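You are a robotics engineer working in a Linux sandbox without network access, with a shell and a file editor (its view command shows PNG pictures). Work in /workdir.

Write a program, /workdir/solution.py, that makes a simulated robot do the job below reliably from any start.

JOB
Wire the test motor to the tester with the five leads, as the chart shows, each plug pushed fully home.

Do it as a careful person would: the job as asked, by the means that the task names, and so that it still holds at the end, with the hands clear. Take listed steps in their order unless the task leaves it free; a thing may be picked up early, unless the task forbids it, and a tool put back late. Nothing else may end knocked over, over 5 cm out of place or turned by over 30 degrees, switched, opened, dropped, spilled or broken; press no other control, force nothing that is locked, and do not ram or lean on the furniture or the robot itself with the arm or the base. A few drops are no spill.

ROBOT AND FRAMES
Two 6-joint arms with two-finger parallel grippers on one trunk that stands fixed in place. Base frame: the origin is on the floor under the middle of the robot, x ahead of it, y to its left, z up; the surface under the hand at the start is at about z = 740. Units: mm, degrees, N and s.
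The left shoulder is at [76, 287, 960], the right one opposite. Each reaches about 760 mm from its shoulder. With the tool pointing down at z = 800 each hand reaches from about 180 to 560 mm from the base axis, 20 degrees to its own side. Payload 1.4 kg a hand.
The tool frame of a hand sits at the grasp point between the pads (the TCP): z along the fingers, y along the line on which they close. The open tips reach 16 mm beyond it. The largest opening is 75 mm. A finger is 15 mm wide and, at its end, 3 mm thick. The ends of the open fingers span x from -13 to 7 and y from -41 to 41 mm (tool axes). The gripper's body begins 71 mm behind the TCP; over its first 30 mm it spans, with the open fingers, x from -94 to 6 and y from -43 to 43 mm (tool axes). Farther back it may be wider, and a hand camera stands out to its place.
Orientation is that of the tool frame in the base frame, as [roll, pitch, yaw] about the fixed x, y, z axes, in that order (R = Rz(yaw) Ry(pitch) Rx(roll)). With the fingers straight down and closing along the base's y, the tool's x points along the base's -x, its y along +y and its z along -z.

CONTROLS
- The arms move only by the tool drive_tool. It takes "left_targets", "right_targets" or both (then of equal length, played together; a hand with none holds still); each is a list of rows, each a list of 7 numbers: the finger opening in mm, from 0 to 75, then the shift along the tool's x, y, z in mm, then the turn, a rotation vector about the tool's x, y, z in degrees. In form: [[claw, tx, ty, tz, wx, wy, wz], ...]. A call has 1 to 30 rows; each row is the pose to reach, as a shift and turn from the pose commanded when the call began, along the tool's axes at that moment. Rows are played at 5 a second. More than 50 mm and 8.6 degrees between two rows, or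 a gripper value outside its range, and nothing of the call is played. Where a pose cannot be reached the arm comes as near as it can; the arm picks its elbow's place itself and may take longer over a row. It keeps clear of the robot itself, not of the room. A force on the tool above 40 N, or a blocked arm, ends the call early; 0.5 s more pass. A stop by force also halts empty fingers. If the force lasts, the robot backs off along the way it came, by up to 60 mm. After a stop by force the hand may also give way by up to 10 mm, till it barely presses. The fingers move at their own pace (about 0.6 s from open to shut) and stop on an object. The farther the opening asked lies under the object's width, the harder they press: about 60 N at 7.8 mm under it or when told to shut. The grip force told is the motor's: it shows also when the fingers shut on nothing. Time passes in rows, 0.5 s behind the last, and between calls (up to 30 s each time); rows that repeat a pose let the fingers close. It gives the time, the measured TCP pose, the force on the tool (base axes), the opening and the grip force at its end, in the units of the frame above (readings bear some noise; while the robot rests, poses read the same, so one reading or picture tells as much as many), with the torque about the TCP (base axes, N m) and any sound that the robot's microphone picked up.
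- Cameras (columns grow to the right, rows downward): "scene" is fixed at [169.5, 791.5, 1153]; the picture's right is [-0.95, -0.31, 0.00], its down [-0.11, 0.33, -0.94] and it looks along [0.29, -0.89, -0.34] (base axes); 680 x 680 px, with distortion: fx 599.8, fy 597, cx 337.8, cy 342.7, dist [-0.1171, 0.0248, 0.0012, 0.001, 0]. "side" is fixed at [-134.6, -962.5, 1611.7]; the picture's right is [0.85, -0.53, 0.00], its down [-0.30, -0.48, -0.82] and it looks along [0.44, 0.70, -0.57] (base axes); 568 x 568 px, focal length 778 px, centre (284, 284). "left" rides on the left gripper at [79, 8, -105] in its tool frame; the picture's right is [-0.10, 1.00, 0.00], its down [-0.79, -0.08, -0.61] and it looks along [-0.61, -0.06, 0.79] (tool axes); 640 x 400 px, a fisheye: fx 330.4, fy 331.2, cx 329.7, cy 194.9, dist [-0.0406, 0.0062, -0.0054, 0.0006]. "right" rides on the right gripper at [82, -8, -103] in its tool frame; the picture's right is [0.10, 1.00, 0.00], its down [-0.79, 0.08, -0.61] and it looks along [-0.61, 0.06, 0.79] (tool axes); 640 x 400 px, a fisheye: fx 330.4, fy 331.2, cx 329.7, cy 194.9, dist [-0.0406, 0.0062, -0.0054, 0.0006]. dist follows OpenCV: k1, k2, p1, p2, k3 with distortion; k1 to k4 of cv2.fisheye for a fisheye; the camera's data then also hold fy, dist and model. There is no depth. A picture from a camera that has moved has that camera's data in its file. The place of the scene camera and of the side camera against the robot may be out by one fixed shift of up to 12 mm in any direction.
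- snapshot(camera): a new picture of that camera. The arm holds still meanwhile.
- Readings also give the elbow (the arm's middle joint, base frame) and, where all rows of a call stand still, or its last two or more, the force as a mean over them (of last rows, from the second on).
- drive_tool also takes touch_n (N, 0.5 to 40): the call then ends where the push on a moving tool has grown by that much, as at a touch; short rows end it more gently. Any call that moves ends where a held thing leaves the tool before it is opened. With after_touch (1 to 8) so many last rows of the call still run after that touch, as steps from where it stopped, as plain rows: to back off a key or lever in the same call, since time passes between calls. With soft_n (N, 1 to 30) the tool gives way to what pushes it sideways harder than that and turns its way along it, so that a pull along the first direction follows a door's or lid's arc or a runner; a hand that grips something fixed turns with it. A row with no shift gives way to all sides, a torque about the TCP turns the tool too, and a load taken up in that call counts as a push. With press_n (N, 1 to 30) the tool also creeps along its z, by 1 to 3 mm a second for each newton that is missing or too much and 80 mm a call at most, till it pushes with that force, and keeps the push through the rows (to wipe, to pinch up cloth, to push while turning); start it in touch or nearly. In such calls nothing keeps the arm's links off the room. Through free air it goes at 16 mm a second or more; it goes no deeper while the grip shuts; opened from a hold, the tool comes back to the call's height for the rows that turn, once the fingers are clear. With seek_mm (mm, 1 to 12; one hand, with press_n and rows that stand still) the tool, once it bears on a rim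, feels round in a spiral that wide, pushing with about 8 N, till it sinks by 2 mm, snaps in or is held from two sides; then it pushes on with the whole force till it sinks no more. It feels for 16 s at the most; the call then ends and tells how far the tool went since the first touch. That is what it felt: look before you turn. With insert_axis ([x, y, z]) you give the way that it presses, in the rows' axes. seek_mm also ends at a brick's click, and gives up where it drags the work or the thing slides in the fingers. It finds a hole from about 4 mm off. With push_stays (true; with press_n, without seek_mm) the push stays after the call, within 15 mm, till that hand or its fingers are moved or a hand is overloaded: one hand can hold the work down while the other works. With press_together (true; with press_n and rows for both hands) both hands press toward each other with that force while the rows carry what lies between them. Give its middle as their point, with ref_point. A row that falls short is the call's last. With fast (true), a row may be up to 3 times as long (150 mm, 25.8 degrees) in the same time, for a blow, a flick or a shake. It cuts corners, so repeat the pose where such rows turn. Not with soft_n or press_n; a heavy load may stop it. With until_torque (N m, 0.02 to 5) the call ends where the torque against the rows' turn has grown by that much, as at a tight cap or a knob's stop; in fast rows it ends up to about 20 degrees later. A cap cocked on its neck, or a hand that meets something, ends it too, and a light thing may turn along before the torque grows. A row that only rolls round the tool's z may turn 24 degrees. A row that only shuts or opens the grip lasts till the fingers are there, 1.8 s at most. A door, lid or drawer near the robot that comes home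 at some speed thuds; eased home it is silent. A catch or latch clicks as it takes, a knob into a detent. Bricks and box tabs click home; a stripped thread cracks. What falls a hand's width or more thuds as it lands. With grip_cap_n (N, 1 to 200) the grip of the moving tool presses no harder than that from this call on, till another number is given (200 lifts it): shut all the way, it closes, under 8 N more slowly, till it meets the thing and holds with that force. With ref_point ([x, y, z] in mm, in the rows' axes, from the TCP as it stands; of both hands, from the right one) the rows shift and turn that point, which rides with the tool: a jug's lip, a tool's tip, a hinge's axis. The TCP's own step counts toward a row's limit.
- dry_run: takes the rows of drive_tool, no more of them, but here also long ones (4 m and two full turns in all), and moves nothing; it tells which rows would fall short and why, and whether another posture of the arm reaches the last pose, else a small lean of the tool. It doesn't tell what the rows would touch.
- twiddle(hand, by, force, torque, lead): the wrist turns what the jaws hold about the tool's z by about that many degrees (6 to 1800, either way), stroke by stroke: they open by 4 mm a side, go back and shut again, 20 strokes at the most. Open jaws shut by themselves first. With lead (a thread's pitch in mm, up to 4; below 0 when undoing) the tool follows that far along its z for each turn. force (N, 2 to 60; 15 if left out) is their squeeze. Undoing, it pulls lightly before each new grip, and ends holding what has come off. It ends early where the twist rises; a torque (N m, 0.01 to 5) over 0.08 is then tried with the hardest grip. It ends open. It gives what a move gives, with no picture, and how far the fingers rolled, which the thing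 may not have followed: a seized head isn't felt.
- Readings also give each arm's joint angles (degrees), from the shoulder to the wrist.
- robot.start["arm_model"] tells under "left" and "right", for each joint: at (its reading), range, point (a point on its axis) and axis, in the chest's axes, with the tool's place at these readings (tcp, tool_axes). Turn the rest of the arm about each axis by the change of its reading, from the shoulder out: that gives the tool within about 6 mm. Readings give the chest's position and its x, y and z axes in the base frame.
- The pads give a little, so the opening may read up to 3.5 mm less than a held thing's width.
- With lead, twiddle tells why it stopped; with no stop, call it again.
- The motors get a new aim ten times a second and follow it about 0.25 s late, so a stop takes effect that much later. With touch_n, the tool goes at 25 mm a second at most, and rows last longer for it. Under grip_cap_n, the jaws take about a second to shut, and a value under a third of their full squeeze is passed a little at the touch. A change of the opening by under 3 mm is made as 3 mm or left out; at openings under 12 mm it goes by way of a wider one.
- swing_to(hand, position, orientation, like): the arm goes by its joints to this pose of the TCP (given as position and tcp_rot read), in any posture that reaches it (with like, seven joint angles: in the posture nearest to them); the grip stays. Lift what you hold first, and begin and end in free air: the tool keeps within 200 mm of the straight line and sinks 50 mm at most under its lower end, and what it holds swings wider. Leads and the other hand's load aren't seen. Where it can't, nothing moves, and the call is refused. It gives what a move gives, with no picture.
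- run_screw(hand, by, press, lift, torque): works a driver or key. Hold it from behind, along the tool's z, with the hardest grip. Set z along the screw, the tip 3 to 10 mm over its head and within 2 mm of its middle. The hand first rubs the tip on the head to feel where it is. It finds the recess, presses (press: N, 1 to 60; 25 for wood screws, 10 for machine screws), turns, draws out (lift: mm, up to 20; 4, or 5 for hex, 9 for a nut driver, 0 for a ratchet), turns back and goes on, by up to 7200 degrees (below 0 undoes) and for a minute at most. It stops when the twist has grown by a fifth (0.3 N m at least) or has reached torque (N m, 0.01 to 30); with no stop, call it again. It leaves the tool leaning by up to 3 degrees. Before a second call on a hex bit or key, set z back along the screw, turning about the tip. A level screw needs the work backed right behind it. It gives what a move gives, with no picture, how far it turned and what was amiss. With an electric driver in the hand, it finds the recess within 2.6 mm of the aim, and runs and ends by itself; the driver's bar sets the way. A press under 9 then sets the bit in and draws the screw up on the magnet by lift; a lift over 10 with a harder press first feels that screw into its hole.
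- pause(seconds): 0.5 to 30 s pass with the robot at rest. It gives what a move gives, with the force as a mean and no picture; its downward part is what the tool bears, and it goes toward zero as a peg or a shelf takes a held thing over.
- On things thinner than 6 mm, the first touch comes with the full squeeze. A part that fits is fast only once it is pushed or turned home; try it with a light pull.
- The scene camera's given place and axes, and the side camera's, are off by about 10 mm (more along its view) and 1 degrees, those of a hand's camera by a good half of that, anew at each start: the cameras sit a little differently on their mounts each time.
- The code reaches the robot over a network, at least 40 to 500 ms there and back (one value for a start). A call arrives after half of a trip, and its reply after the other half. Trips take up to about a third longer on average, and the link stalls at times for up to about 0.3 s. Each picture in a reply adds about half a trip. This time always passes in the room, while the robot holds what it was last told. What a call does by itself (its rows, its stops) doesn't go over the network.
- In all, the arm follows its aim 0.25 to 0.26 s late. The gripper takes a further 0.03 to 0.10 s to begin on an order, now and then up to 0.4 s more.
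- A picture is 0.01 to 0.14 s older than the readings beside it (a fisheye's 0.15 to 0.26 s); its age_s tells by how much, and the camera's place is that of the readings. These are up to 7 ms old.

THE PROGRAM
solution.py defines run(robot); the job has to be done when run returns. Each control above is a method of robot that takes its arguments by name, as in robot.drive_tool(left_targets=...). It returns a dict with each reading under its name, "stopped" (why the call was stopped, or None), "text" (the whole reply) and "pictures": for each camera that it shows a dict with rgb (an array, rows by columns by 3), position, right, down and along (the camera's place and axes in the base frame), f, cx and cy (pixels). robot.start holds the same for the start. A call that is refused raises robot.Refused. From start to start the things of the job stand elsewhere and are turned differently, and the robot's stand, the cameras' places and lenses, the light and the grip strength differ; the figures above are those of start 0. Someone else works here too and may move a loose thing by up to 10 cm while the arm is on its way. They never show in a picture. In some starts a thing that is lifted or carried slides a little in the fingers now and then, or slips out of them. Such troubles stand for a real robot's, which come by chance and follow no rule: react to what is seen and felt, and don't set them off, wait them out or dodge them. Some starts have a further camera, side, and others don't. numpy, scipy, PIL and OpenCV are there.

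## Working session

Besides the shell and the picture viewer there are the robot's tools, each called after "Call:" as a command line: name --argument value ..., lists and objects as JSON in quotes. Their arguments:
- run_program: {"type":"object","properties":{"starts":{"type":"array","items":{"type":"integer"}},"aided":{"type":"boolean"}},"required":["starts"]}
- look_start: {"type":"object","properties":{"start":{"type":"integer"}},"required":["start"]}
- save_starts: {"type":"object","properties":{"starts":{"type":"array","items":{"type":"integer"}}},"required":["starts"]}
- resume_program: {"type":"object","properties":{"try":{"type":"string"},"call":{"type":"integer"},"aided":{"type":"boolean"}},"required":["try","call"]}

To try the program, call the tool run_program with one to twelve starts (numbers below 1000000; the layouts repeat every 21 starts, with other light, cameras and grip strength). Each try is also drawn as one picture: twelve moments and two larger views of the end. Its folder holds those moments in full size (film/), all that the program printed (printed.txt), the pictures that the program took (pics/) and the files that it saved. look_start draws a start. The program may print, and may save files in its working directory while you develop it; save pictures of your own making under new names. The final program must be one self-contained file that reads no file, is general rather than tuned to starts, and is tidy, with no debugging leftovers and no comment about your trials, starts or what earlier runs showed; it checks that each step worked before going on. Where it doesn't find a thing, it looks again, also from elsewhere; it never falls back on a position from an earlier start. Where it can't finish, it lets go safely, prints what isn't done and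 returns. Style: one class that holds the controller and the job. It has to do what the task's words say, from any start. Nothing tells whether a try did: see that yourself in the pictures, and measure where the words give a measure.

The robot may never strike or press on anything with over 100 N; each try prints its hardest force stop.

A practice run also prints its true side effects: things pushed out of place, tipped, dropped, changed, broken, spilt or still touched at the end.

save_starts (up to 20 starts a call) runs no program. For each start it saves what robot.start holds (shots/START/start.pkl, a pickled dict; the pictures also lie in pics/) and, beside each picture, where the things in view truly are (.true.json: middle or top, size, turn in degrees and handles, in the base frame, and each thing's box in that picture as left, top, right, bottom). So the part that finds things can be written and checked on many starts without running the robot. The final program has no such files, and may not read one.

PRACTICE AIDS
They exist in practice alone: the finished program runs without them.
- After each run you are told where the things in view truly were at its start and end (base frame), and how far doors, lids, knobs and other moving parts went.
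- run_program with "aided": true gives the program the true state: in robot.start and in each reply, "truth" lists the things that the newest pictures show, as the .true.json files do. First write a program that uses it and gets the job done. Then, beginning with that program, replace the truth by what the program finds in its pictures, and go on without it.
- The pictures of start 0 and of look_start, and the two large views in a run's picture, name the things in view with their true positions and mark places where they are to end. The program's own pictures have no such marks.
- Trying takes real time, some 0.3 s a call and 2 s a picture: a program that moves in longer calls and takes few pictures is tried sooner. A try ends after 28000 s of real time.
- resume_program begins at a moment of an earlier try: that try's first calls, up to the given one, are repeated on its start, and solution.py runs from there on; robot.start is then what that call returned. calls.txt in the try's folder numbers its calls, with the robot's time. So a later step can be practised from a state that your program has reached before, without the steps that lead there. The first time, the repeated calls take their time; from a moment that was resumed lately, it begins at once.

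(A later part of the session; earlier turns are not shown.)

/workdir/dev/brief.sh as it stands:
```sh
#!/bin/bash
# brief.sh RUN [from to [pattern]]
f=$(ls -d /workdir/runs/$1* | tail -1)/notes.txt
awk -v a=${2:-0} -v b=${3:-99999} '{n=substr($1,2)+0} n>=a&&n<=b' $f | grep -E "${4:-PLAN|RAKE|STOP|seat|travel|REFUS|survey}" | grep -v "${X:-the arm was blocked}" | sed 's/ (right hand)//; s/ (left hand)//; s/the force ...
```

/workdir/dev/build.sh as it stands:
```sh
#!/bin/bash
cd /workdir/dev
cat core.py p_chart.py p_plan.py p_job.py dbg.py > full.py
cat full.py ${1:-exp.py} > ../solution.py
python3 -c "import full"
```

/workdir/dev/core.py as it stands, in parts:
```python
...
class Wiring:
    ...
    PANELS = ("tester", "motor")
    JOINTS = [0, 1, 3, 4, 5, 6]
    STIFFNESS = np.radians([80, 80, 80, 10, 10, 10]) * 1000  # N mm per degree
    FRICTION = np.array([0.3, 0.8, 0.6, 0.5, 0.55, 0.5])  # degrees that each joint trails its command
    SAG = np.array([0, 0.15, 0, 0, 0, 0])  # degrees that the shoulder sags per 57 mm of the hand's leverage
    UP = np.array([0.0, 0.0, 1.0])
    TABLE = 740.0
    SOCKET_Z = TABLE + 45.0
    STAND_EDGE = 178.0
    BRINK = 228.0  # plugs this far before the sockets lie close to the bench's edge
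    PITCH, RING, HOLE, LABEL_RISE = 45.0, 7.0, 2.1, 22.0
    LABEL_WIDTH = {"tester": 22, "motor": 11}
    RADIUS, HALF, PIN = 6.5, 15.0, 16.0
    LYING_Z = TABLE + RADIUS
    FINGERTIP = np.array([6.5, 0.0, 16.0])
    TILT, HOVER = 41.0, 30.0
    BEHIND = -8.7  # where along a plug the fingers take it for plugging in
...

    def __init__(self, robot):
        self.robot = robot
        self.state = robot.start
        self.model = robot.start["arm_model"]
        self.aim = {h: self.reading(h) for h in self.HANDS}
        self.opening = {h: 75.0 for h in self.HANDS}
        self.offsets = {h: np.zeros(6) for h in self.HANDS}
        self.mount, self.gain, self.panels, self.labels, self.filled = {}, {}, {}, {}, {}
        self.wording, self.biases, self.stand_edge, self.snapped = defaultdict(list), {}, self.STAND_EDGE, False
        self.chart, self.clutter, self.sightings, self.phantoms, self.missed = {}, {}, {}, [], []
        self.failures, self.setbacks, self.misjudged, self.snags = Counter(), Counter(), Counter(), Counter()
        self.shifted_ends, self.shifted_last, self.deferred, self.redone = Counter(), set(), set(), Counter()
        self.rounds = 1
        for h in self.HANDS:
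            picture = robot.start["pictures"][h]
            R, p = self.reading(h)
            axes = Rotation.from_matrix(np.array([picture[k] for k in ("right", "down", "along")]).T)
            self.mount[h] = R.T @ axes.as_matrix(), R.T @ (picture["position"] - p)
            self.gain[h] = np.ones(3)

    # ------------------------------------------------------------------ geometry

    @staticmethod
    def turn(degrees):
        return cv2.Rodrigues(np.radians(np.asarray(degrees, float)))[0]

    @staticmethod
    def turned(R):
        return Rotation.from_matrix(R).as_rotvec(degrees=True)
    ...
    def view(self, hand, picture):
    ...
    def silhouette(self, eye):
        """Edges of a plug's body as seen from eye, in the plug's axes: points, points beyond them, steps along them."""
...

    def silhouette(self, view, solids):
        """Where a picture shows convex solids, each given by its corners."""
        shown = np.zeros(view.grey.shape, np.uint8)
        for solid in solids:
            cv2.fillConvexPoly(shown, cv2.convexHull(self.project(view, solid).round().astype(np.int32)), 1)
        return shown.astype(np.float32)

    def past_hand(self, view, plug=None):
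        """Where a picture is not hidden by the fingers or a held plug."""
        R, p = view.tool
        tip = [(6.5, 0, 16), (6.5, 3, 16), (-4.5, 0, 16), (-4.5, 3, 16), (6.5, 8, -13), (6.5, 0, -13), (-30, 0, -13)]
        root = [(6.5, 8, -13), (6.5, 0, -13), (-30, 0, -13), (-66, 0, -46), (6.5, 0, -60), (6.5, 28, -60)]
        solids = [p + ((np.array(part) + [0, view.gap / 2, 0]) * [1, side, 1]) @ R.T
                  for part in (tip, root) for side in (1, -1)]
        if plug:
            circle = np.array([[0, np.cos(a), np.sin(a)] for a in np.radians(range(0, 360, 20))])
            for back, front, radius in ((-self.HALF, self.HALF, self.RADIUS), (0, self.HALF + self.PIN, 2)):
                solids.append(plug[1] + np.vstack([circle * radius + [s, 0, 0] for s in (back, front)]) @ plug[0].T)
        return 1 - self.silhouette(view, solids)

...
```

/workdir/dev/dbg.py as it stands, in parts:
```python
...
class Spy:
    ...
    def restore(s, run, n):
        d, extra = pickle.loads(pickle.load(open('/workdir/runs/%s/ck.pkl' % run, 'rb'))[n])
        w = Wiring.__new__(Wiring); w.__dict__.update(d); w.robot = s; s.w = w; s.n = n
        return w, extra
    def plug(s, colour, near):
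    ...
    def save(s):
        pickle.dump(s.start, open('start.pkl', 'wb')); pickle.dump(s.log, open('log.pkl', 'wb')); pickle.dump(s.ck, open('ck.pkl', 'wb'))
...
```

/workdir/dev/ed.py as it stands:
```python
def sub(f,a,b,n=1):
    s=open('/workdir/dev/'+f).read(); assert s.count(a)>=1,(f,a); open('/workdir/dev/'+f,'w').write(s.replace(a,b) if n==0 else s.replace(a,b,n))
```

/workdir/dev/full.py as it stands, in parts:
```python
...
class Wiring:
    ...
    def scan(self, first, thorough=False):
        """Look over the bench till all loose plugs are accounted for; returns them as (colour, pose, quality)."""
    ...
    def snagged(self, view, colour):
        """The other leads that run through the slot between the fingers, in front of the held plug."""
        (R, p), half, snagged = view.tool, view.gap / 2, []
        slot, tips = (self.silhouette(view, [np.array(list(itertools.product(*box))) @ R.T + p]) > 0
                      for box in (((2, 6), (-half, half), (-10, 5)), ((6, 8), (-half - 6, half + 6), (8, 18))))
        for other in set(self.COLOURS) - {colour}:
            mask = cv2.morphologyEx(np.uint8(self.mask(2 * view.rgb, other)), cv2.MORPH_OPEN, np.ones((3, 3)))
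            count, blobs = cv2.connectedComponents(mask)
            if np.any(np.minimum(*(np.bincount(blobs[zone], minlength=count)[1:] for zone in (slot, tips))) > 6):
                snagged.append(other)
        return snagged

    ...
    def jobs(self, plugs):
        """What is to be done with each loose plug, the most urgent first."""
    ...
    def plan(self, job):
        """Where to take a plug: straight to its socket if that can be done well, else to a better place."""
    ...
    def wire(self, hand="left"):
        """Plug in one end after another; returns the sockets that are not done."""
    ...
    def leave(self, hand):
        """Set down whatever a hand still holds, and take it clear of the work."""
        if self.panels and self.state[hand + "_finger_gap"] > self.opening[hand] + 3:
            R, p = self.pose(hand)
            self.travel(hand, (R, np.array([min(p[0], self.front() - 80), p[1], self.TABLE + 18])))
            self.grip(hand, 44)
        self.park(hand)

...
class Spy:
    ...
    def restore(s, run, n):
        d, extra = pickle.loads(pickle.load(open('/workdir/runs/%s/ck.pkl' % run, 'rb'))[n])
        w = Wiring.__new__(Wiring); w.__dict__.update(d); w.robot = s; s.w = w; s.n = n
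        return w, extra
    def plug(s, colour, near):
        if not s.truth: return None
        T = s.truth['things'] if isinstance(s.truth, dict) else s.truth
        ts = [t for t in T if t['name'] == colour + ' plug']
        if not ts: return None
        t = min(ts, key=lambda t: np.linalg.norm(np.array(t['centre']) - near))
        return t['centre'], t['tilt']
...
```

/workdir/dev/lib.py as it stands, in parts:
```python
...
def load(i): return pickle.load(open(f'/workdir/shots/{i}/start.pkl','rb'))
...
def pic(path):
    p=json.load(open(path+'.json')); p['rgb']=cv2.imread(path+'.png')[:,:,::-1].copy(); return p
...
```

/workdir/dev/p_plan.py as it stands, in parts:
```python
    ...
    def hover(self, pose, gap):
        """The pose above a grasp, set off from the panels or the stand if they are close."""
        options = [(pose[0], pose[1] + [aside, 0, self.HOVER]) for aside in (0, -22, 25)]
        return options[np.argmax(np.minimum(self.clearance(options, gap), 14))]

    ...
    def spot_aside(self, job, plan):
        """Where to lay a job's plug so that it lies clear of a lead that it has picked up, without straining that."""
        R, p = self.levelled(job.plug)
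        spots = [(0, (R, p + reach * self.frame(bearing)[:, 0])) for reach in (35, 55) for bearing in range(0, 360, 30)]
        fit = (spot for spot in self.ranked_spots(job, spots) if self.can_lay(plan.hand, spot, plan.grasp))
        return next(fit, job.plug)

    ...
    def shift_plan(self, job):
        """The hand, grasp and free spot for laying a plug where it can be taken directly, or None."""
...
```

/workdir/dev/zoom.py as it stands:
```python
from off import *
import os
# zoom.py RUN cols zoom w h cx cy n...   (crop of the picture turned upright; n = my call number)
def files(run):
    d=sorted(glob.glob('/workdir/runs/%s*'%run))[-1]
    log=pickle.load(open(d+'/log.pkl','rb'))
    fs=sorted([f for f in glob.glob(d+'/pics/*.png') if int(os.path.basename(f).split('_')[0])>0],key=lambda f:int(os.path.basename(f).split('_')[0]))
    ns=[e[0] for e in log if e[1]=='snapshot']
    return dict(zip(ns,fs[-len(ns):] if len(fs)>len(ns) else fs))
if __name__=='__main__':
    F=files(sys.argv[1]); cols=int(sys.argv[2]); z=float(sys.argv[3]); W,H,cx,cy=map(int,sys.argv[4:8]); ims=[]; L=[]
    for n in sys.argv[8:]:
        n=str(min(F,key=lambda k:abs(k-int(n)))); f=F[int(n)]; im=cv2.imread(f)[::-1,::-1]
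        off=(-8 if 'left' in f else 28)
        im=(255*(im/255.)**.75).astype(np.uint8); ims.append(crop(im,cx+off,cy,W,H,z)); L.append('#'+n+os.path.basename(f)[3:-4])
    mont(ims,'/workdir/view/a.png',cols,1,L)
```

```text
truly, at the end (base frame, mm): brown lead middle [374.0, 110.0, 744.0]; brown plug middle [330.0, 381.0, 746.0], turned -171.0 degrees; brown plug middle [415.0, -162.0, 746.0], turned 9.0 degrees; blue lead middle [359.0, -108.0, 743.0]; blue plug middle [349.0, 165.0, 747.0], turned 178.0 degrees; blue plug middle [377.0, -382.0, 747.0], turned 2.0 degrees; green lead middle [495.0, 73.0, 742.0]; green plug middle [484.0, 347.0, 746.0], turned -6.0 degrees; green plug middle [506.0, -201.0, 746.0], turned -160.0 degrees; red lead middle [373.0, 109.0, 744.0]; red plug middle [399.0, 374.0, 746.0], turned -3.0 degrees; red plug middle [346.0, -156.0, 746.0], turned 10.0 degrees; yellow lead middle [374.0, -14.0, 742.0]; yellow plug middle [365.0, 260.0, 746.0], turned 4.0 degrees; yellow plug middle [378.0, -288.0, 746.0], turned -177.0 degrees; yellow t-shirt middle [525.0, -636.0, 775.0], its own corners (two of the hem, then the upper outer ends) [[530.0, -556.0, 742.0], [548.0, -631.0, 741.0], [427.0, -653.0, 741.0], [598.0, -576.0, 743.0]], the middle of its top edge [473.0, -728.0, 742.0], 17% lying open
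0 filled {} rounds 1
Traceback (most recent call last):
  File "solution.py", line 1747, in run
    try: w.perform()
         ~~~~~~~~~^^
  File "solution.py", line 1683, in perform
    for panel, index in self.wire():
                        ~~~~~~~~~^^
  File "solution.py", line 1657, in wire
    used = next(filter(None, map(self.work_on, self.jobs(self.scan(hand)))), None)
                                                         ~~~~~~~~~^^^^^^
  File "solution.py", line 1124, in scan
    for quality, plug in sorted(plugs + self.loose_plugs(view, colour), key=lambda entry: -entry[0]):
                                        ~~~~~~~~~~~~~~~~^^^^^^^^^^^^^^
  File "solution.py", line 1090, in loose_plugs
    score, plug = self.search_plug(view, colour, plug, range(-4, 5), range(-2, 3), [0], yaws=range(-8, 9, 4))
                  ~~~~~~~~~~~~~~~~^^^^^^^^^^^^^^^^^^^^^^^^^^^^^^^^^^^^^^^^^^^^^^^^^^^^^^^^^^^^^^^^^^^^^^^^^^^
  File "solution.py", line 357, in search_plug
    points, beyond, step = self.silhouette(R.T @ (self.camera(view)[1] - plug[1]))
                           ~~~~~~~~~~~~~~~^^^^^^^^^^^^^^^^^^^^^^^^^^^^^^^^^^^^^^^^
TypeError: Wiring.silhouette() missing 1 required positional argument: 'solids'

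start 128: the program crashed; ended at 46 s after 28 calls; force stops 0; side effects: none; picture: runs/035_start128/film.png
truly, at the start (base frame, mm): brown lead middle [378.0, -31.0, 742.0]; brown plug middle [352.0, 242.0, 746.0], turned -19.0 degrees; brown plug middle [403.0, -303.0, 746.0], turned -32.0 degrees; blue lead middle [192.0, -171.0, 742.0]; blue plug middle [179.0, 103.0, 746.0], turned -9.0 degrees; blue plug middle [206.0, -445.0, 746.0], turned -148.0 degrees; green lead middle [364.0, -182.0, 742.0]; green plug middle [353.0, 92.0, 746.0], turned -6.0 degrees; green plug middle [376.0, -456.0, 746.0], turned -160.0 degrees; red lead middle [250.0, -74.0, 743.0]; red plug middle [258.0, 199.0, 746.0], turned -178.0 degrees; red plug middle [201.0, -338.0, 750.0], turned -37.0 degrees; yellow lead middle [265.0, -163.0, 743.0]; yellow plug middle [288.0, 107.0, 746.0], turned -7.0 degrees; yellow plug middle [247.0, -435.0, 746.0], turned -19.0 degrees
truly, at the end (base frame, mm): brown lead middle [378.0, -31.0, 742.0]; brown plug middle [352.0, 242.0, 746.0], turned -19.0 degrees; brown plug middle [403.0, -303.0, 746.0], turned -32.0 degrees; blue lead middle [192.0, -171.0, 742.0]; blue plug middle [179.0, 103.0, 746.0], turned -9.0 degrees; blue plug middle [206.0, -445.0, 746.0], turned -148.0 degrees; green lead middle [364.0, -182.0, 742.0]; green plug middle [353.0, 92.0, 746.0], turned -6.0 degrees; green plug middle [376.0, -456.0, 746.0], turned -160.0 degrees; red lead middle [250.0, -74.0, 743.0]; red plug middle [258.0, 199.0, 746.0], turned -178.0 degrees; red plug middle [201.0, -338.0, 750.0], turned -37.0 degrees; yellow lead middle [265.0, -163.0, 743.0]; yellow plug middle [288.0, 107.0, 746.0], turned -7.0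 degrees; yellow plug middle [247.0, -435.0, 746.0], turned -19.0 degrees; yellow t-shirt middle [425.0, -786.0, 775.0], its own corners (two of the hem, then the upper outer ends) [[430.0, -706.0, 742.0], [448.0, -781.0, 741.0], [327.0, -803.0, 741.0], [498.0, -726.0, 743.0]], the middle of its top edge [373.0, -878.0, 742.0], 17% lying open
0 filled {} rounds 1
Traceback (most recent call last):
  File "solution.py", line 1747, in run
    try: w.perform()
         ~~~~~~~~~^^
  File "solution.py", line 1683, in perform
    for panel, index in self.wire():
                        ~~~~~~~~~^^
  File "solution.py", line 1657, in wire
    used = next(filter(None, map(self.work_on, self.jobs(self.scan(hand)))), None)
                                                         ~~~~~~~~~^^^^^^
  File "solution.py", line 1124, in scan
    for quality, plug in sorted(plugs + self.loose_plugs(view, colour), key=lambda entry: -entry[0]):
                                        ~~~~~~~~~~~~~~~~^^^^^^^^^^^^^^
  File "solution.py", line 1090, in loose_plugs
    score, plug = self.search_plug(view, colour, plug, range(-4, 5), range(-2, 3), [0], yaws=range(-8, 9, 4))
                  ~~~~~~~~~~~~~~~~^^^^^^^^^^^^^^^^^^^^^^^^^^^^^^^^^^^^^^^^^^^^^^^^^^^^^^^^^^^^^^^^^^^^^^^^^^^
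  File "solution.py", line 357, in search_plug
    points, beyond, step = self.silhouette(R.T @ (self.camera(view)[1] - plug[1]))
                           ~~~~~~~~~~~~~~~^^^^^^^^^^^^^^^^^^^^^^^^^^^^^^^^^^^^^^^^
TypeError: Wiring.silhouette() missing 1 required positional argument: 'solids'

start 129: the program crashed; ended at 52 s after 32 calls; force stops 0; side effects: none; picture: runs/035_start129/film.png
truly, at the start (base frame, mm): brown lead middle [410.0, -254.0, 742.0]; brown plug middle [387.0, 19.0, 746.0], turned -161.0 degrees; brown plug middle [431.0, -526.0, 746.0], turned -4.0 degrees; blue lead middle [241.0, -79.0, 742.0]; blue plug middle [281.0, 192.0, 746.0], turned -22.0 degrees; blue plug middle [203.0, -350.0, 746.0], turned -172.0 degrees; green lead middle [370.0, -113.0, 742.0]; green plug middle [345.0, 160.0, 746.0], turned -3.0 degrees; green plug middle [380.0, -387.0, 746.0], turned -170.0 degrees; red lead middle [202.0, -169.0, 742.0]; red plug middle [220.0, 104.0, 746.0], turned -48.0 degrees; red plug middle [183.0, -443.0, 746.0], turned -148.0 degrees; yellow lead middle [319.0, -230.0, 742.0]; yellow plug middle [279.0, 41.0, 746.0], turned -155.0 degrees; yellow plug middle [358.0, -502.0, 746.0], turned -3.0 degrees
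truly, at the end (base frame, mm): brown lead middle [410.0, -254.0, 742.0]; brown plug middle [387.0, 19.0, 746.0], turned -161.0 degrees; brown plug middle [431.0, -526.0, 746.0], turned -4.0 degrees; blue lead middle [241.0, -79.0, 742.0]; blue plug middle [281.0, 192.0, 746.0], turned -22.0 degrees; blue plug middle [203.0, -350.0, 746.0], turned -172.0 degrees; green lead middle [370.0, -113.0, 742.0]; green plug middle [345.0, 160.0, 746.0], turned -3.0 degrees; green plug middle [380.0, -387.0, 746.0], turned -170.0 degrees; red lead middle [202.0, -169.0, 742.0]; red plug middle [220.0, 104.0, 746.0], turned -48.0 degrees; red plug middle [183.0, -443.0, 746.0], turned -148.0 degrees; yellow lead middle [319.0, -230.0, 742.0]; yellow plug middle [279.0, 41.0, 746.0], turned -155.0 degrees; yellow plug middle [358.0, -502.0, 746.0], turned -3.0 degrees; yellow t-shirt middle [425.0, -786.0, 775.0], its own corners (two of the hem, then the upper outer ends) [[430.0, -706.0, 742.0], [448.0, -782.0, 741.0], [327.0, -803.0, 741.0], [498.0, -726.0, 743.0]], the middle of its top edge [372.0, -878.0, 742.0], 17% lying open
0 filled {} rounds 1
Traceback (most recent call last):
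  File "solution.py", line 1747, in run
    try: w.perform()
         ~~~~~~~~~^^
  File "solution.py", line 1683, in perform
    for panel, index in self.wire():
                        ~~~~~~~~~^^
  File "solution.py", line 1657, in wire
    used = next(filter(None, map(self.work_on, self.jobs(self.scan(hand)))), None)
                                                         ~~~~~~~~~^^^^^^
  File "solution.py", line 1124, in scan
    for quality, plug in sorted(plugs + self.loose_plugs(view, colour), key=lambda entry: -entry[0]):
                                        ~~~~~~~~~~~~~~~~^^^^^^^^^^^^^^
  File "solution.py", line 1090, in loose_plugs
    score, plug = self.search_plug(view, colour, plug, range(-4, 5), range(-2, 3), [0], yaws=range(-8, 9, 4))
                  ~~~~~~~~~~~~~~~~^^^^^^^^^^^^^^^^^^^^^^^^^^^^^^^^^^^^^^^^^^^^^^^^^^^^^^^^^^^^^^^^^^^^^^^^^^^
  File "solution.py", line 357, in search_plug
    points, beyond, step = self.silhouette(R.T @ (self.camera(view)[1] - plug[1]))
                           ~~~~~~~~~~~~~~~^^^^^^^^^^^^^^^^^^^^^^^^^^^^^^^^^^^^^^^^
TypeError: Wiring.silhouette() missing 1 required positional argument: 'solids'

start 131: the program crashed; ended at 61 s after 44 calls; force stops 0; side effects: none; picture: runs/035_start131/film.png
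truly, at the start (base frame, mm): brown lead middle [314.0, -15.0, 743.0]; brown plug middle [307.0, 252.0, 746.0], turned 1.0 degrees; brown plug middle [303.0, -282.0, 746.0], turned 173.0 degrees; blue lead middle [182.0, -90.0, 742.0]; blue plug middle [185.0, 184.0, 746.0], turned -15.0 degrees; blue plug middle [179.0, -364.0, 746.0], turned -164.0 degrees; green lead middle [370.0, -152.0, 744.0]; green plug middle [395.0, 118.0, 746.0], turned -4.0 degrees; green plug middle [342.0, -420.0, 746.0], turned 180.0 degrees; red lead middle [249.0, -149.0, 742.0]; red plug middle [246.0, 125.0, 746.0], turned -172.0 degrees; red plug middle [253.0, -423.0, 746.0], turned -154.0 degrees; yellow lead middle [294.0, -52.0, 745.0]; yellow plug middle [253.0, 210.0, 746.0], turned 179.0 degrees; yellow plug middle [370.0, -310.0, 747.0], turned 9.0 degrees
truly, at the end (base frame, mm): brown lead middle [314.0, -15.0, 743.0]; brown plug middle [307.0, 252.0, 746.0], turned 1.0 degrees; brown plug middle [303.0, -282.0, 746.0], turned 173.0 degrees; blue lead middle [182.0, -90.0, 742.0]; blue plug middle [185.0, 184.0, 746.0], turned -15.0 degrees; blue plug middle [179.0, -364.0, 746.0], turned -164.0 degrees; green lead middle [370.0, -152.0, 744.0]; green plug middle [395.0, 118.0, 746.0], turned -4.0 degrees; green plug middle [342.0, -420.0, 746.0], turned 180.0 degrees; red lead middle [249.0, -149.0, 742.0]; red plug middle [246.0, 125.0, 746.0], turned -172.0 degrees; red plug middle [253.0, -423.0, 746.0], turned -154.0 degrees; yellow lead middle [294.0, -52.0, 745.0]; yellow plug middle [253.0, 210.0, 746.0], turned 179.0 degrees; yellow plug middle [370.0, -310.0, 747.0], turned 9.0 degrees; yellow t-shirt middle [425.0, -736.0, 775.0], its own corners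 (two of the hem, then the upper outer ends) [[430.0, -656.0, 742.0], [448.0, -731.0, 741.0], [327.0, -753.0, 741.0], [498.0, -676.0, 743.0]], the middle of its top edge [373.0, -828.0, 742.0], 17% lying open
0 filled {} rounds 1
Traceback (most recent call last):
  File "solution.py", line 1747, in run
    try: w.perform()
         ~~~~~~~~~^^
  File "solution.py", line 1683, in perform
    for panel, index in self.wire():
                        ~~~~~~~~~^^
  File "solution.py", line 1657, in wire
    used = next(filter(None, map(self.work_on, self.jobs(self.scan(hand)))), None)
                                                         ~~~~~~~~~^^^^^^
  File "solution.py", line 1124, in scan
    for quality, plug in sorted(plugs + self.loose_plugs(view, colour), key=lambda entry: -entry[0]):
                                        ~~~~~~~~~~~~~~~~^^^^^^^^^^^^^^
  File "solution.py", line 1090, in loose_plugs
    score, plug = self.search_plug(view, colour, plug, range(-4, 5), range(-2, 3), [0], yaws=range(-8, 9, 4))
                  ~~~~~~~~~~~~~~~~^^^^^^^^^^^^^^^^^^^^^^^^^^^^^^^^^^^^^^^^^^^^^^^^^^^^^^^^^^^^^^^^^^^^^^^^^^^
  File "solution.py", line 357, in search_plug
    points, beyond, step = self.silhouette(R.T @ (self.camera(view)[1] - plug[1]))
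                           ~~~~~~~~~~~~~~~^^^^^^^^^^^^^^^^^^^^^^^^^^^^^^^^^^^^^^^^
TypeError: Wiring.silhouette() missing 1 required positional argument: 'solids'

start 137: the program crashed; ended at 56 s after 28 calls; force stops 0; side effects: none; picture: runs/035_start137/film.png
truly, at the start (base frame, mm): brown lead middle [390.0, -101.0, 742.0]; brown plug middle [399.0, 173.0, 746.0], turned -24.0 degrees; brown plug middle [380.0, -375.0, 746.0], turned -48.0 degrees; blue lead middle [200.0, -195.0, 742.0]; blue plug middle [208.0, 78.0, 746.0], turned -16.0 degrees; blue plug middle [193.0, -469.0, 746.0], turned -165.0 degrees; green lead middle [397.0, -238.0, 743.0]; green plug middle [359.0, 26.0, 746.0], turned -180.0 degrees; green plug middle [428.0, -507.0, 746.0], turned -173.0 degrees; red lead middle [252.0, -125.0, 742.0]; red plug middle [253.0, 149.0, 746.0], turned -44.0 degrees; red plug middle [251.0, -399.0, 746.0], turned -144.0 degrees; yellow lead middle [342.0, -162.0, 742.0]; yellow plug middle [348.0, 111.0, 746.0], turned -177.0 degrees; yellow plug middle [337.0, -436.0, 746.0], turned -4.0 degrees
truly, at the end (base frame, mm): brown lead middle [390.0, -101.0, 742.0]; brown plug middle [399.0, 173.0, 746.0], turned -24.0 degrees; brown plug middle [380.0, -375.0, 746.0], turned -48.0 degrees; blue lead middle [200.0, -195.0, 742.0]; blue plug middle [208.0, 78.0, 746.0], turned -16.0 degrees; blue plug middle [193.0, -469.0, 746.0], turned -165.0 degrees; green lead middle [397.0, -238.0, 743.0]; green plug middle [359.0, 26.0, 746.0], turned -180.0 degrees; green plug middle [428.0, -507.0, 746.0], turned -173.0 degrees; red lead middle [252.0, -125.0, 742.0]; red plug middle [253.0, 149.0, 746.0], turned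 -44.0 degrees; red plug middle [251.0, -399.0, 746.0], turned -144.0 degrees; yellow lead middle [342.0, -162.0, 742.0]; yellow plug middle [348.0, 111.0, 746.0], turned -177.0 degrees; yellow plug middle [337.0, -436.0, 746.0], turned -4.0 degrees; yellow t-shirt middle [425.0, -786.0, 775.0], its own corners (two of the hem, then the upper outer ends) [[430.0, -706.0, 742.0], [448.0, -782.0, 741.0], [327.0, -803.0, 741.0], [498.0, -726.0, 743.0]], the middle of its top edge [372.0, -878.0, 742.0], 17% lying open
0 filled {} rounds 1
Traceback (most recent call last):
  File "solution.py", line 1747, in run
    try: w.perform()
         ~~~~~~~~~^^
  File "solution.py", line 1683, in perform
    for panel, index in self.wire():
                        ~~~~~~~~~^^
  File "solution.py", line 1657, in wire
    used = next(filter(None, map(self.work_on, self.jobs(self.scan(hand)))), None)
                                                         ~~~~~~~~~^^^^^^
  File "solution.py", line 1124, in scan
    for quality, plug in sorted(plugs + self.loose_plugs(view, colour), key=lambda entry: -entry[0]):
                                        ~~~~~~~~~~~~~~~~^^^^^^^^^^^^^^
  File "solution.py", line 1090, in loose_plugs
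    score, plug = self.search_plug(view, colour, plug, range(-4, 5), range(-2, 3), [0], yaws=range(-8, 9, 4))
                  ~~~~~~~~~~~~~~~~^^^^^^^^^^^^^^^^^^^^^^^^^^^^^^^^^^^^^^^^^^^^^^^^^^^^^^^^^^^^^^^^^^^^^^^^^^^
  File "solution.py", line 357, in search_plug
    points, beyond, step = self.silhouette(R.T @ (self.camera(view)[1] - plug[1]))
                           ~~~~~~~~~~~~~~~^^^^^^^^^^^^^^^^^^^^^^^^^^^^^^^^^^^^^^^^
TypeError: Wiring.silhouette() missing 1 required positional argument: 'solids'

start 140: the program crashed; ended at 65 s after 32 calls; force stops 0; side effects: none; picture: runs/035_start140/film.png
truly, at the start (base frame, mm): brown lead middle [462.0, -63.0, 743.0]; brown plug middle [414.0, 206.0, 746.0], turned -1.0 degrees; brown plug middle [522.0, -330.0, 746.0], turned -177.0 degrees; blue lead middle [292.0, -168.0, 742.0]; blue plug middle [282.0, 105.0, 746.0], turned -12.0 degrees; blue plug middle [302.0, -442.0, 746.0], turned -162.0 degrees; green lead middle [495.0, -198.0, 742.0]; green plug middle [499.0, 76.0, 746.0], turned -7.0 degrees; green plug middle [491.0, -472.0, 746.0], turned -165.0 degrees; red lead middle [319.0, 21.0, 742.0]; red plug middle [286.0, 293.0, 746.0], turned -37.0 degrees; red plug middle [353.0, -251.0, 746.0], turned -137.0 degrees; yellow lead middle [371.0, -144.0, 742.0]; yellow plug middle [368.0, 130.0, 746.0], turned -162.0 degrees; yellow plug middle [373.0, -418.0, 746.0], turned -11.0 degrees
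truly, at the end (base frame, mm): brown lead middle [462.0, -63.0, 743.0]; brown plug middle [414.0, 206.0, 746.0], turned -1.0 degrees; brown plug middle [522.0, -330.0, 746.0], turned -177.0 degrees; blue lead middle [292.0, -168.0, 742.0]; blue plug middle [282.0, 105.0, 746.0], turned -12.0 degrees; blue plug middle [302.0, -442.0, 746.0], turned -162.0 degrees; green lead middle [495.0, -198.0, 742.0]; green plug middle [499.0, 76.0, 746.0], turned -7.0 degrees; green plug middle [491.0, -472.0, 746.0], turned -165.0 degrees; red lead middle [319.0, 21.0, 742.0]; red plug middle [286.0, 293.0, 746.0], turned -37.0 degrees; red plug middle [353.0, -251.0, 746.0], turned -137.0 degrees; yellow lead middle [371.0, -144.0, 742.0]; yellow plug middle [368.0, 130.0, 746.0], turned -162.0 degrees; yellow plug middle [373.0, -418.0, 746.0], turned -11.0 degrees; yellow t-shirt middle [525.0, -736.0, 775.0], its own corners (two of the hem, then the upper outer ends) [[530.0, -656.0, 742.0], [548.0, -731.0, 741.0], [427.0, -753.0, 741.0], [598.0, -676.0, 743.0]], the middle of its top edge [473.0, -828.0, 742.0], 17% lying open
0 filled {} rounds 1
Traceback (most recent call last):
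  File "solution.py", line 1747, in run
    try: w.perform()
         ~~~~~~~~~^^
  File "solution.py", line 1683, in perform
    for panel, index in self.wire():
                        ~~~~~~~~~^^
  File "solution.py", line 1657, in wire
    used = next(filter(None, map(self.work_on, self.jobs(self.scan(hand)))), None)
                                                         ~~~~~~~~~^^^^^^
  File "solution.py", line 1124, in scan
    for quality, plug in sorted(plugs + self.loose_plugs(view, colour), key=lambda entry: -entry[0]):
                                        ~~~~~~~~~~~~~~~~^^^^^^^^^^^^^^
  File "solution.py", line 1090, in loose_plugs
    score, plug = self.search_plug(view, colour, plug, range(-4, 5), range(-2, 3), [0], yaws=range(-8, 9, 4))
                  ~~~~~~~~~~~~~~~~^^^^^^^^^^^^^^^^^^^^^^^^^^^^^^^^^^^^^^^^^^^^^^^^^^^^^^^^^^^^^^^^^^^^^^^^^^^
  File "solution.py", line 357, in search_plug
    points, beyond, step = self.silhouette(R.T @ (self.camera(view)[1] - plug[1]))
                           ~~~~~~~~~~~~~~~^^^^^^^^^^^^^^^^^^^^^^^^^^^^^^^^^^^^^^^^
TypeError: Wiring.silhouette() missing 1 required positional argument: 'solids'

start 142: the program crashed; ended at 49 s after 29 calls; force stops 0; side effects: none; picture: runs/035_start142/film.png
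truly, at the start (base frame, mm): brown lead middle [507.0, -58.0, 742.0]; brown plug middle [511.0, 215.0, 746.0], turned -19.0 degrees; brown plug middle [519.0, -332.0, 746.0], turned -19.0 degrees; blue lead middle [330.0, -205.0, 742.0]; blue plug middle [316.0, 68.0, 746.0], turned -11.0 degrees; blue plug middle [344.0, -479.0, 746.0], turned -161.0 degrees; green lead middle [473.0, -162.0, 742.0]; green plug middle [446.0, 111.0, 746.0], turned -3.0 degrees; green plug middle [500.0, -435.0, 746.0], turned -158.0 degrees; red lead middle [279.0, -30.0, 742.0]; red plug middle [277.0, 244.0, 746.0], turned -44.0 degrees; red plug middle [281.0, -304.0, 746.0], turned -144.0 degrees; yellow lead middle [395.0, -160.0, 742.0]; yellow plug middle [399.0, 114.0, 746.0], turned -164.0 degrees; yellow plug middle [389.0, -434.0, 746.0], turned -13.0 degrees
truly, at the end (base frame, mm): brown lead middle [507.0, -58.0, 742.0]; brown plug middle [511.0, 215.0, 746.0], turned -19.0 degrees; brown plug middle [519.0, -332.0, 746.0], turned -19.0 degrees; blue lead middle [330.0, -205.0, 742.0]; blue plug middle [316.0, 68.0, 746.0], turned -11.0 degrees; blue plug middle [344.0, -479.0, 746.0], turned -161.0 degrees; green lead middle [473.0, -162.0, 742.0]; green plug middle [446.0, 111.0, 746.0], turned -3.0 degrees; green plug middle [500.0, -435.0, 746.0], turned -158.0 degrees; red lead middle [279.0, -30.0, 742.0]; red plug middle [277.0, 244.0, 746.0], turned -44.0 degrees; red plug middle [281.0, -304.0, 746.0], turned -144.0 degrees; yellow lead middle [395.0, -160.0, 742.0]; yellow plug middle [399.0, 114.0, 746.0], turned -164.0 degrees; yellow plug middle [389.0, -434.0, 746.0], turned -13.0 degrees; yellow t-shirt middle [525.0, -736.0, 775.0], its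 own corners (two of the hem, then the upper outer ends) [[530.0, -656.0, 742.0], [548.0, -732.0, 741.0], [427.0, -753.0, 741.0], [598.0, -676.0, 743.0]], the middle of its top edge [472.0, -828.0, 742.0], 17% lying open
0 filled {} rounds 1
Traceback (most recent call last):
  File "solution.py", line 1747, in run
    try: w.perform()
         ~~~~~~~~~^^
  File "solution.py", line 1683, in perform
    for panel, index in self.wire():
                        ~~~~~~~~~^^
  File "solution.py", line 1657, in wire
    used = next(filter(None, map(self.work_on, self.jobs(self.scan(hand)))), None)
                                                         ~~~~~~~~~^^^^^^
  File "solution.py", line 1124, in scan
    for quality, plug in sorted(plugs + self.loose_plugs(view, colour), key=lambda entry: -entry[0]):
                                        ~~~~~~~~~~~~~~~~^^^^^^^^^^^^^^
  File "solution.py", line 1090, in loose_plugs
    score, plug = self.search_plug(view, colour, plug, range(-4, 5), range(-2, 3), [0], yaws=range(-8, 9, 4))
                  ~~~~~~~~~~~~~~~~^^^^^^^^^^^^^^^^^^^^^^^^^^^^^^^^^^^^^^^^^^^^^^^^^^^^^^^^^^^^^^^^^^^^^^^^^^^
  File "solution.py", line 357, in search_plug
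    points, beyond, step = self.silhouette(R.T @ (self.camera(view)[1] - plug[1]))
                           ~~~~~~~~~~~~~~~^^^^^^^^^^^^^^^^^^^^^^^^^^^^^^^^^^^^^^^^
TypeError: Wiring.silhouette() missing 1 required positional argument: 'solids'

start 144: the program crashed; ended at 50 s after 28 calls; force stops 0; side effects: none; picture: runs/035_start144/film.png
truly, at the start (base frame, mm): brown lead middle [423.0, -36.0, 742.0]; brown plug middle [418.0, 238.0, 746.0], turned -169.0 degrees; brown plug middle [426.0, -310.0, 747.0], turned 8.0 degrees; blue lead middle [305.0, -20.0, 742.0]; blue plug middle [312.0, 253.0, 746.0], turned -16.0 degrees; blue plug middle [298.0, -294.0, 746.0], turned -165.0 degrees; green lead middle [497.0, -19.0, 742.0]; green plug middle [477.0, 254.0, 746.0], turned -4.0 degrees; green plug middle [519.0, -292.0, 746.0], turned -158.0 degrees; red lead middle [374.0, 24.0, 742.0]; red plug middle [386.0, 297.0, 746.0], turned -24.0 degrees; red plug middle [363.0, -250.0, 746.0], turned -150.0 degrees; yellow lead middle [415.0, -168.0, 742.0]; yellow plug middle [400.0, 105.0, 746.0], turned -172.0 degrees; yellow plug middle [437.0, -441.0, 746.0], turned -8.0 degrees
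truly, at the end (base frame, mm): brown lead middle [423.0, -36.0, 742.0]; brown plug middle [418.0, 238.0, 746.0], turned -169.0 degrees; brown plug middle [426.0, -310.0, 747.0], turned 8.0 degrees; blue lead middle [305.0, -20.0, 742.0]; blue plug middle [312.0, 253.0, 746.0], turned -16.0 degrees; blue plug middle [298.0, -294.0, 746.0], turned -165.0 degrees; green lead middle [497.0, -19.0, 742.0]; green plug middle [477.0, 254.0, 746.0], turned -4.0 degrees; green plug middle [519.0, -292.0, 746.0], turned -158.0 degrees; red lead middle [374.0, 24.0, 742.0]; red plug middle [386.0, 297.0, 746.0], turned -24.0 degrees; red plug middle [363.0, -250.0, 746.0], turned -150.0 degrees; yellow lead middle [415.0, -168.0, 742.0]; yellow plug middle [400.0, 105.0, 746.0], turned -172.0 degrees; yellow plug middle [437.0, -441.0, 746.0], turned -8.0 degrees; yellow t-shirt middle [525.0, -686.0, 775.0], its own corners (two of the hem, then the upper outer ends) [[530.0, -606.0, 742.0], [548.0, -682.0, 741.0], [427.0, -703.0, 741.0], [598.0, -626.0, 743.0]], the middle of its top edge [472.0, -778.0, 742.0], 17% lying open
0 filled {} rounds 1
Traceback (most recent call last):
  File "solution.py", line 1747, in run
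    try: w.perform()
         ~~~~~~~~~^^
  File "solution.py", line 1683, in perform
    for panel, index in self.wire():
                        ~~~~~~~~~^^
  File "solution.py", line 1657, in wire
    used = next(filter(None, map(self.work_on, self.jobs(self.scan(hand)))), None)
                                                         ~~~~~~~~~^^^^^^
  File "solution.py", line 1124, in scan
    for quality, plug in sorted(plugs + self.loose_plugs(view, colour), key=lambda entry: -entry[0]):
                                        ~~~~~~~~~~~~~~~~^^^^^^^^^^^^^^
  File "solution.py", line 1090, in loose_plugs
    score, plug = self.search_plug(view, colour, plug, range(-4, 5), range(-2, 3), [0], yaws=range(-8, 9, 4))
                  ~~~~~~~~~~~~~~~~^^^^^^^^^^^^^^^^^^^^^^^^^^^^^^^^^^^^^^^^^^^^^^^^^^^^^^^^^^^^^^^^^^^^^^^^^^^
  File "solution.py", line 357, in search_plug
    points, beyond, step = self.silhouette(R.T @ (self.camera(view)[1] - plug[1]))
                           ~~~~~~~~~~~~~~~^^^^^^^^^^^^^^^^^^^^^^^^^^^^^^^^^^^^^^^^
TypeError: Wiring.silhouette() missing 1 required positional argument: 'solids'

start 136: the program crashed; ended at 68 s after 40 calls; force stops 0; side effects: none; picture: runs/035_start136/film.png
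truly, at the start (base frame, mm): brown lead middle [447.0, 34.0, 742.0]; brown plug middle [440.0, 302.0, 746.0], turned -172.0 degrees; brown plug middle [431.0, -230.0, 746.0], turned -5.0 degrees; blue lead middle [238.0, -126.0, 742.0]; blue plug middle [232.0, 148.0, 746.0], turned -13.0 degrees; blue plug middle [244.0, -400.0, 746.0], turned -162.0 degrees; green lead middle [414.0, -94.0, 743.0]; green plug middle [434.0, 177.0, 746.0], turned -20.0 degrees; green plug middle [389.0, -366.0, 746.0], turned -5.0 degrees; red lead middle [326.0, 8.0, 742.0]; red plug middle [352.0, 280.0, 746.0], turned -50.0 degrees; red plug middle [300.0, -265.0, 746.0], turned -149.0 degrees; yellow lead middle [428.0, -37.0, 745.0]; yellow plug middle [389.0, 230.0, 746.0], turned -168.0 degrees; yellow plug middle [454.0, -308.0, 746.0], turned 11.0 degrees
truly, at the end (base frame, mm): brown lead middle [447.0, 34.0, 742.0]; brown plug middle [440.0, 302.0, 746.0], turned -172.0 degrees; brown plug middle [431.0, -230.0, 746.0], turned -5.0 degrees; blue lead middle [238.0, -126.0, 742.0]; blue plug middle [232.0, 148.0, 746.0], turned -13.0 degrees; blue plug middle [244.0, -400.0, 746.0], turned -162.0 degrees; green lead middle [414.0, -94.0, 743.0]; green plug middle [434.0, 177.0, 746.0], turned -20.0 degrees; green plug middle [389.0, -366.0, 746.0], turned -5.0 degrees; red lead middle [326.0, 8.0, 742.0]; red plug middle [352.0, 280.0, 746.0], turned -50.0 degrees; red plug middle [300.0, -265.0, 746.0], turned -149.0 degrees; yellow lead middle [428.0, -37.0, 745.0]; yellow plug middle [389.0, 230.0, 746.0], turned -168.0 degrees; yellow plug middle [454.0, -308.0, 746.0], turned 11.0 degrees; yellow t-shirt middle [475.0, -736.0, 775.0], its own corners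 (two of the hem, then the upper outer ends) [[480.0, -656.0, 742.0], [498.0, -731.0, 741.0], [377.0, -753.0, 741.0], [548.0, -676.0, 743.0]], the middle of its top edge [423.0, -828.0, 742.0], 17% lying open
0 filled {} rounds 1
Traceback (most recent call last):
  File "solution.py", line 1747, in run
    try: w.perform()
         ~~~~~~~~~^^
  File "solution.py", line 1683, in perform
    for panel, index in self.wire():
                        ~~~~~~~~~^^
  File "solution.py", line 1657, in wire
    used = next(filter(None, map(self.work_on, self.jobs(self.scan(hand)))), None)
                                                         ~~~~~~~~~^^^^^^
  File "solution.py", line 1124, in scan
    for quality, plug in sorted(plugs + self.loose_plugs(view, colour), key=lambda entry: -entry[0]):
                                        ~~~~~~~~~~~~~~~~^^^^^^^^^^^^^^
  File "solution.py", line 1090, in loose_plugs
    score, plug = self.search_plug(view, colour, plug, range(-4, 5), range(-2, 3), [0], yaws=range(-8, 9, 4))
                  ~~~~~~~~~~~~~~~~^^^^^^^^^^^^^^^^^^^^^^^^^^^^^^^^^^^^^^^^^^^^^^^^^^^^^^^^^^^^^^^^^^^^^^^^^^^
  File "solution.py", line 357, in search_plug
    points, beyond, step = self.silhouette(R.T @ (self.camera(view)[1] - plug[1]))
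                           ~~~~~~~~~~~~~~~^^^^^^^^^^^^^^^^^^^^^^^^^^^^^^^^^^^^^^^^
TypeError: Wiring.silhouette() missing 1 required positional argument: 'solids'
```

```bash
cd /workdir/dev; python3 - <<'E'
from ed import sub
sub('core.py','def silhouette(self, view, solids):','def showing(self, view, solids):')
sub('core.py','1 - self.silhouette(view, solids)','1 - self.showing(view, solids)')
sub('p_job.py','self.silhouette(view, [np','self.showing(view, [np')
E
cat >> build.sh <<'E'
grep -ho '^    def [a-z_]*' core.py p_chart.py p_plan.py p_job.py | sort | uniq -d | sed 's/^/DUPLICATE /'
python3 - <<'P'
import re,full
s=open('full.py').read(); W=full.Wiring
attrs=set(re.findall(r'self\.(\w+)',s)); init=set(re.findall(r'self\.(\w+)',s[s.index('def __init__'):s.index('# ------')]))
print('UNKNOWN',[a for a in attrs if not hasattr(W,a) and a not in init],'CLASH',[a for a in init if hasattr(W,a) and a not in('reading','HANDS','STAND_EDGE')])
P
E
./build.sh
cat > t48.py <<'E'
from off import *
import full, time
from collections import Counter
w,_=restore('033_start61',-3); w.snags=Counter(); w.redone=Counter()
D=pickle.load(open('/workdir/cks/hover.pkl','rb'))
for run,n,h,colour,state,f in D:
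    if run=='033_start61' and n in (296,353):
        w.state=state; v=w.view(h,pic(f[:-4])); print(n,w.snagged(v,colour),w.past_hand(v).mean())
w,_=restore('033_start61',4); w.snags=Counter(); w.redone=Counter()
plugs=[(c,p,q) for c,l in w.sightings.items() for q,p in l]
for job in w.jobs(plugs)[:4]:
    t=time.time(); plan=w.plan(job); s=w.spot_aside(job,plan); sp=w.shift_plan(job)
    print(job.colour,job.plug[1],'aside',s[1],'shift',sp and sp.spot[1],'%.1f'%(time.time()-t))
E
python3 t48.py
```

```text
UNKNOWN [] CLASH []
296 ['brown'] 0.90313673
353 [] 0.9028086
green [436.4 185.6 745.9] aside [408.9 233.2 745.9] shift [299.9 185.6 746.5] 2.2
blue [395.5 145.1 746.2] aside [395.5  90.1 746.2] shift [299.9 145.1 746.5] 2.5
green [ 454.  -356.   746.2] aside [ 406.4 -328.5  746.2] shift [ 399.9 -356.   746.5] 1.0
red [387.8 341.9 746.1] aside [387.8 396.9 746.1] shift [359.9 341.9 746.5] 1.4
```

```bash
cd /workdir/dev; grep -n "MARK" ../runs/033_start61/notes.txt | sed -n 4,9p | tr '\n' ' '; grep -n "MARK" ../runs/031_start46/notes.txt | sed -n 6,10p | tr '\n' ' '; sed -n 1,3p ../runs/033_start61/calls.txt; python3 - <<'E'
from ed import sub
sub('dbg.py',"w.robot = s; s.w = w; s.n = n","w.robot = s; s.w = w; s.n = n\n        for k,v in dict(snags=Counter(),redone=Counter(),deferred=set(),rounds=1).items(): w.__dict__.setdefault(k,v)")
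E
cat > mkres.sh <<'E'
#!/bin/bash
# mkres.sh RUN N  : resume experiment that goes on wiring from MARK N
cat > /workdir/dev/e_res.py <<P
def run(robot):
    robot=Spy(robot); w,extra=robot.restore('$1',$2)
    try: print('undone',w.wire(extra['hand']))
    finally:
        for h in w.HANDS: w.leave(h)
        print(len(w.filled),'filled',{k[0][0]+str(k[1]):v for k,v in w.failures.items() if v},'rounds',w.rounds); robot.save()
P
/workdir/dev/build.sh e_res.py
E
chmod +x mkres.sh
```

```text
41:#103 MARK right 57:#138 MARK right 75:#181 MARK right 82:#201 MARK left 91:#226 MARK right 98:#245 MARK left 67:#172 MARK left 91:#226 MARK right 108:#263 MARK right 123:#300 MARK right 128:#313 MARK left 1 3.2 s drive_tool
2 3.3 s snapshot
3 6.2 s drive_tool
```

```bash
cd /workdir/dev; grep "MARK" ../runs/033_start61/notes.txt | sed -n 9,12p | tr '\n' ' '; grep "MARK" ../runs/031_start46/notes.txt | sed -n 10,13p | tr '\n' ' '; ./build.sh
```

```text
#245 MARK left #280 MARK right #302 MARK left #338 MARK right #313 MARK left #349 MARK right #382 MARK right #441 MARK right UNKNOWN [] CLASH []
```

```bash
cd /workdir/dev; cat > mkres.sh <<'E'
#!/bin/bash
# mkres.sh RUN N [steps] : resume experiment that goes on wiring from MARK N
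cat > /workdir/dev/e_res.py <<P
def run(robot):
    robot=Spy(robot); w,extra=robot.restore('$1',$2); left=[${3:-99}]; scan=w.scan
    def limited(*a,**k):
        left[0]-=1
        if left[0]<0: raise Unfinished
        return scan(*a,**k)
    w.scan=limited
    try: print('undone',w.wire(extra['hand']))
    except Unfinished: pass
    finally:
        for h in w.HANDS: w.leave(h)
        print(len(w.filled),'filled',{k[0][0]+str(k[1]):v for k,v in w.failures.items() if v},'rounds',w.rounds); robot.save()
P
/workdir/dev/build.sh e_res.py
E
./mkres.sh 033_start61 280 3
```

```text
UNKNOWN [] CLASH []
```

Call:
resume_program --try "033_start61" --call 280 --aided true

```text
start 61: the program ran to its end; ended at 653 s after 87 calls; force stops 0; side effects: none; picture: runs/036_start61/film.png
truly, at the start (base frame, mm): brown lead middle [360.0, 131.0, 744.0]; brown plug middle [336.0, 403.0, 746.0], turned 3.0 degrees; brown plug middle [375.0, -141.0, 746.0], turned -177.0 degrees; blue lead middle [309.0, -94.0, 743.0]; blue plug middle [418.0, 145.0, 747.0], turned 41.0 degrees; blue plug middle [260.0, -363.0, 746.0], turned 179.0 degrees; green lead middle [457.0, -86.0, 742.0]; green plug middle [450.0, 188.0, 746.0], turned -5.0 degrees; green plug middle [465.0, -360.0, 746.0], turned -160.0 degrees; red lead middle [345.0, 89.0, 745.0]; red plug middle [404.0, 353.0, 746.0], turned 167.0 degrees; red plug middle [272.0, -172.0, 746.0], turned -5.0 degrees; yellow lead middle [348.0, 11.0, 747.0]; yellow plug middle [358.0, 285.0, 746.0], turned 6.0 degrees; yellow plug middle [322.0, -261.0, 746.0], turned 176.0 degrees
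truly, at the end (base frame, mm): brown lead middle [373.0, 96.0, 752.0]; brown plug middle [313.0, 327.0, 747.0], turned 44.0 degrees; brown plug middle [469.0, -92.0, 785.0], turned -90.0 degrees; blue lead middle [311.0, -77.0, 744.0]; blue plug middle [400.0, 180.0, 747.0], turned 163.0 degrees; blue plug middle [262.0, -345.0, 747.0], turned -8.0 degrees; green lead middle [400.0, -61.0, 756.0]; green plug middle [469.0, 135.0, 785.0], turned 89.0 degrees; green plug middle [469.0, -227.0, 785.0], turned 88.0 degrees; red lead middle [374.0, 3.0, 762.0]; red plug middle [469.0, 90.0, 785.0], turned 89.0 degrees; red plug middle [469.0, -182.0, 785.0], turned 90.0 degrees; yellow lead middle [361.0, -22.0, 756.0]; yellow plug middle [469.0, 45.0, 785.0], turned -91.0 degrees; yellow plug middle [469.0, -137.0, 785.0], turned -90.0 degrees; yellow t-shirt middle [475.0, -636.0, 775.0], its own corners (two of the hem, then the upper outer ends) [[480.0, -556.0, 742.0], [498.0, -631.0, 741.0], [377.0, -653.0, 741.0], [548.0, -576.0, 743.0]], the middle of its top edge [423.0, -728.0, 742.0], 17% lying open
7 filled {'t1': 1} rounds 1
```

```bash
cd /workdir/dev; W=150 ./brief.sh 036_start61 | head -50
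```

```text
#285 PLAN blue (tester 1) left {0 41 0 0 -8.7 0 23 4.5 22.4} None False
#307 PLAN green (tester 2) right {0 41 0 0 -8.7 0 23 1.3 21.1} None False
#336 seat (tester 2) green 41 8 0.72 0.2 (457 137 785 y0 p0) T(469 135 785 t90)
#341 PLAN red (tester 3) left {0 41 0 0 -8.7 0 23 4.9 21.7} None False
#365 seat (tester 3) red 20 7 0.75 0.2 (457 92 785 y0 p0) T(469 90 785 t89)
```

```bash
cd /workdir/dev; sed -n 1,12p ../runs/036_start61/notes.txt | cut -c1-220; python3 zoom.py 036_start61 4 0.9 400 300 320 230 $(python3 -c "
from zoom import files
print(*sorted(files('036_start61'))[2:6])")
```

```text
#280 MARK right
#285 scan 2 brown 2.58 (316 304 746 y130 p-0.2) T(329 304 747 t90) red 2.68 (382 287 746 y80 p0.1) T(397 288 747 t90) green 2.58 (291 232 746 y117 p0.0) T(304 233 747 t90) blue 2.69 (249 -362 746 y-99 p0.1) T(259 -364 74
#285 PLAN blue (tester 1) left {0.0 41.0 0.0 0.0 -8.7 0.0 23.0 4.5 22.4} None False
#289 spot 0.76 0.63 20 (382 154 748 y63 p0.2) T(395 154 747 t90) 0
#294 down -1.5 [-0.7 0.5 2.2 0.1 0.1 0. ] [-0.6 -0.4 4.5]
#295 gap 11.8 [9.1 0. 4.8] [ 0. -0.2]
#297 SNAGGED [brown]
#301 down 1.5 [ 1.9 -3.4 2.1 -0.7 -0.5 -0.1] [-1.8 -0.7 3.0]
#303 MARK left
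#307 scan 2 brown 2.61 (314 314 746 y150 p-0.0) T(326 313 747 t90) red 2.67 (389 304 746 y78 p-0.1) T(403 304 747 t90) green 2.63 (302 230 746 y120 p0.0) T(314 230 747 t89) blue 2.64 (251 -343 746 y-98 p0.2) T(262 -345 7
#307 PLAN green (tester 2) right {0.0 41.0 0.0 0.0 -8.7 0.0 23.0 1.3 21.1} None False
#311 spot 0.69 0.77 46 (297 239 745 y119 p1.2) T(314 230 747 t89) 0
```

View /workdir/view/a.png

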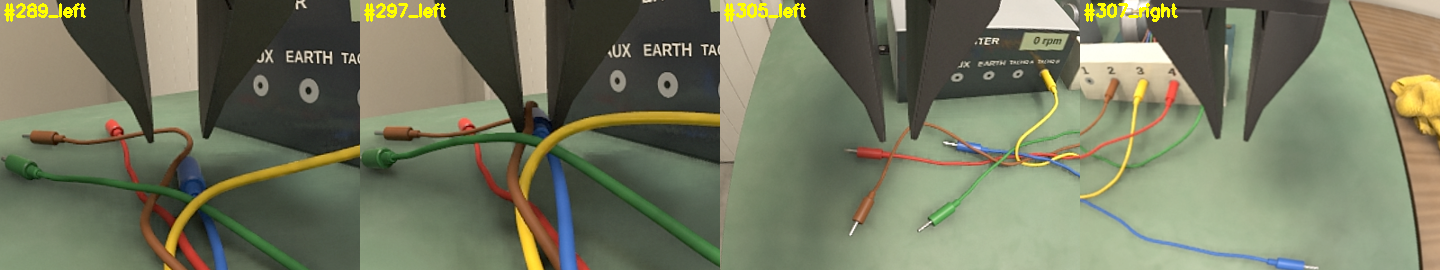

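```bash
cd /workdir/dev; ./build.sh
```

```text
UNKNOWN [] CLASH []
```

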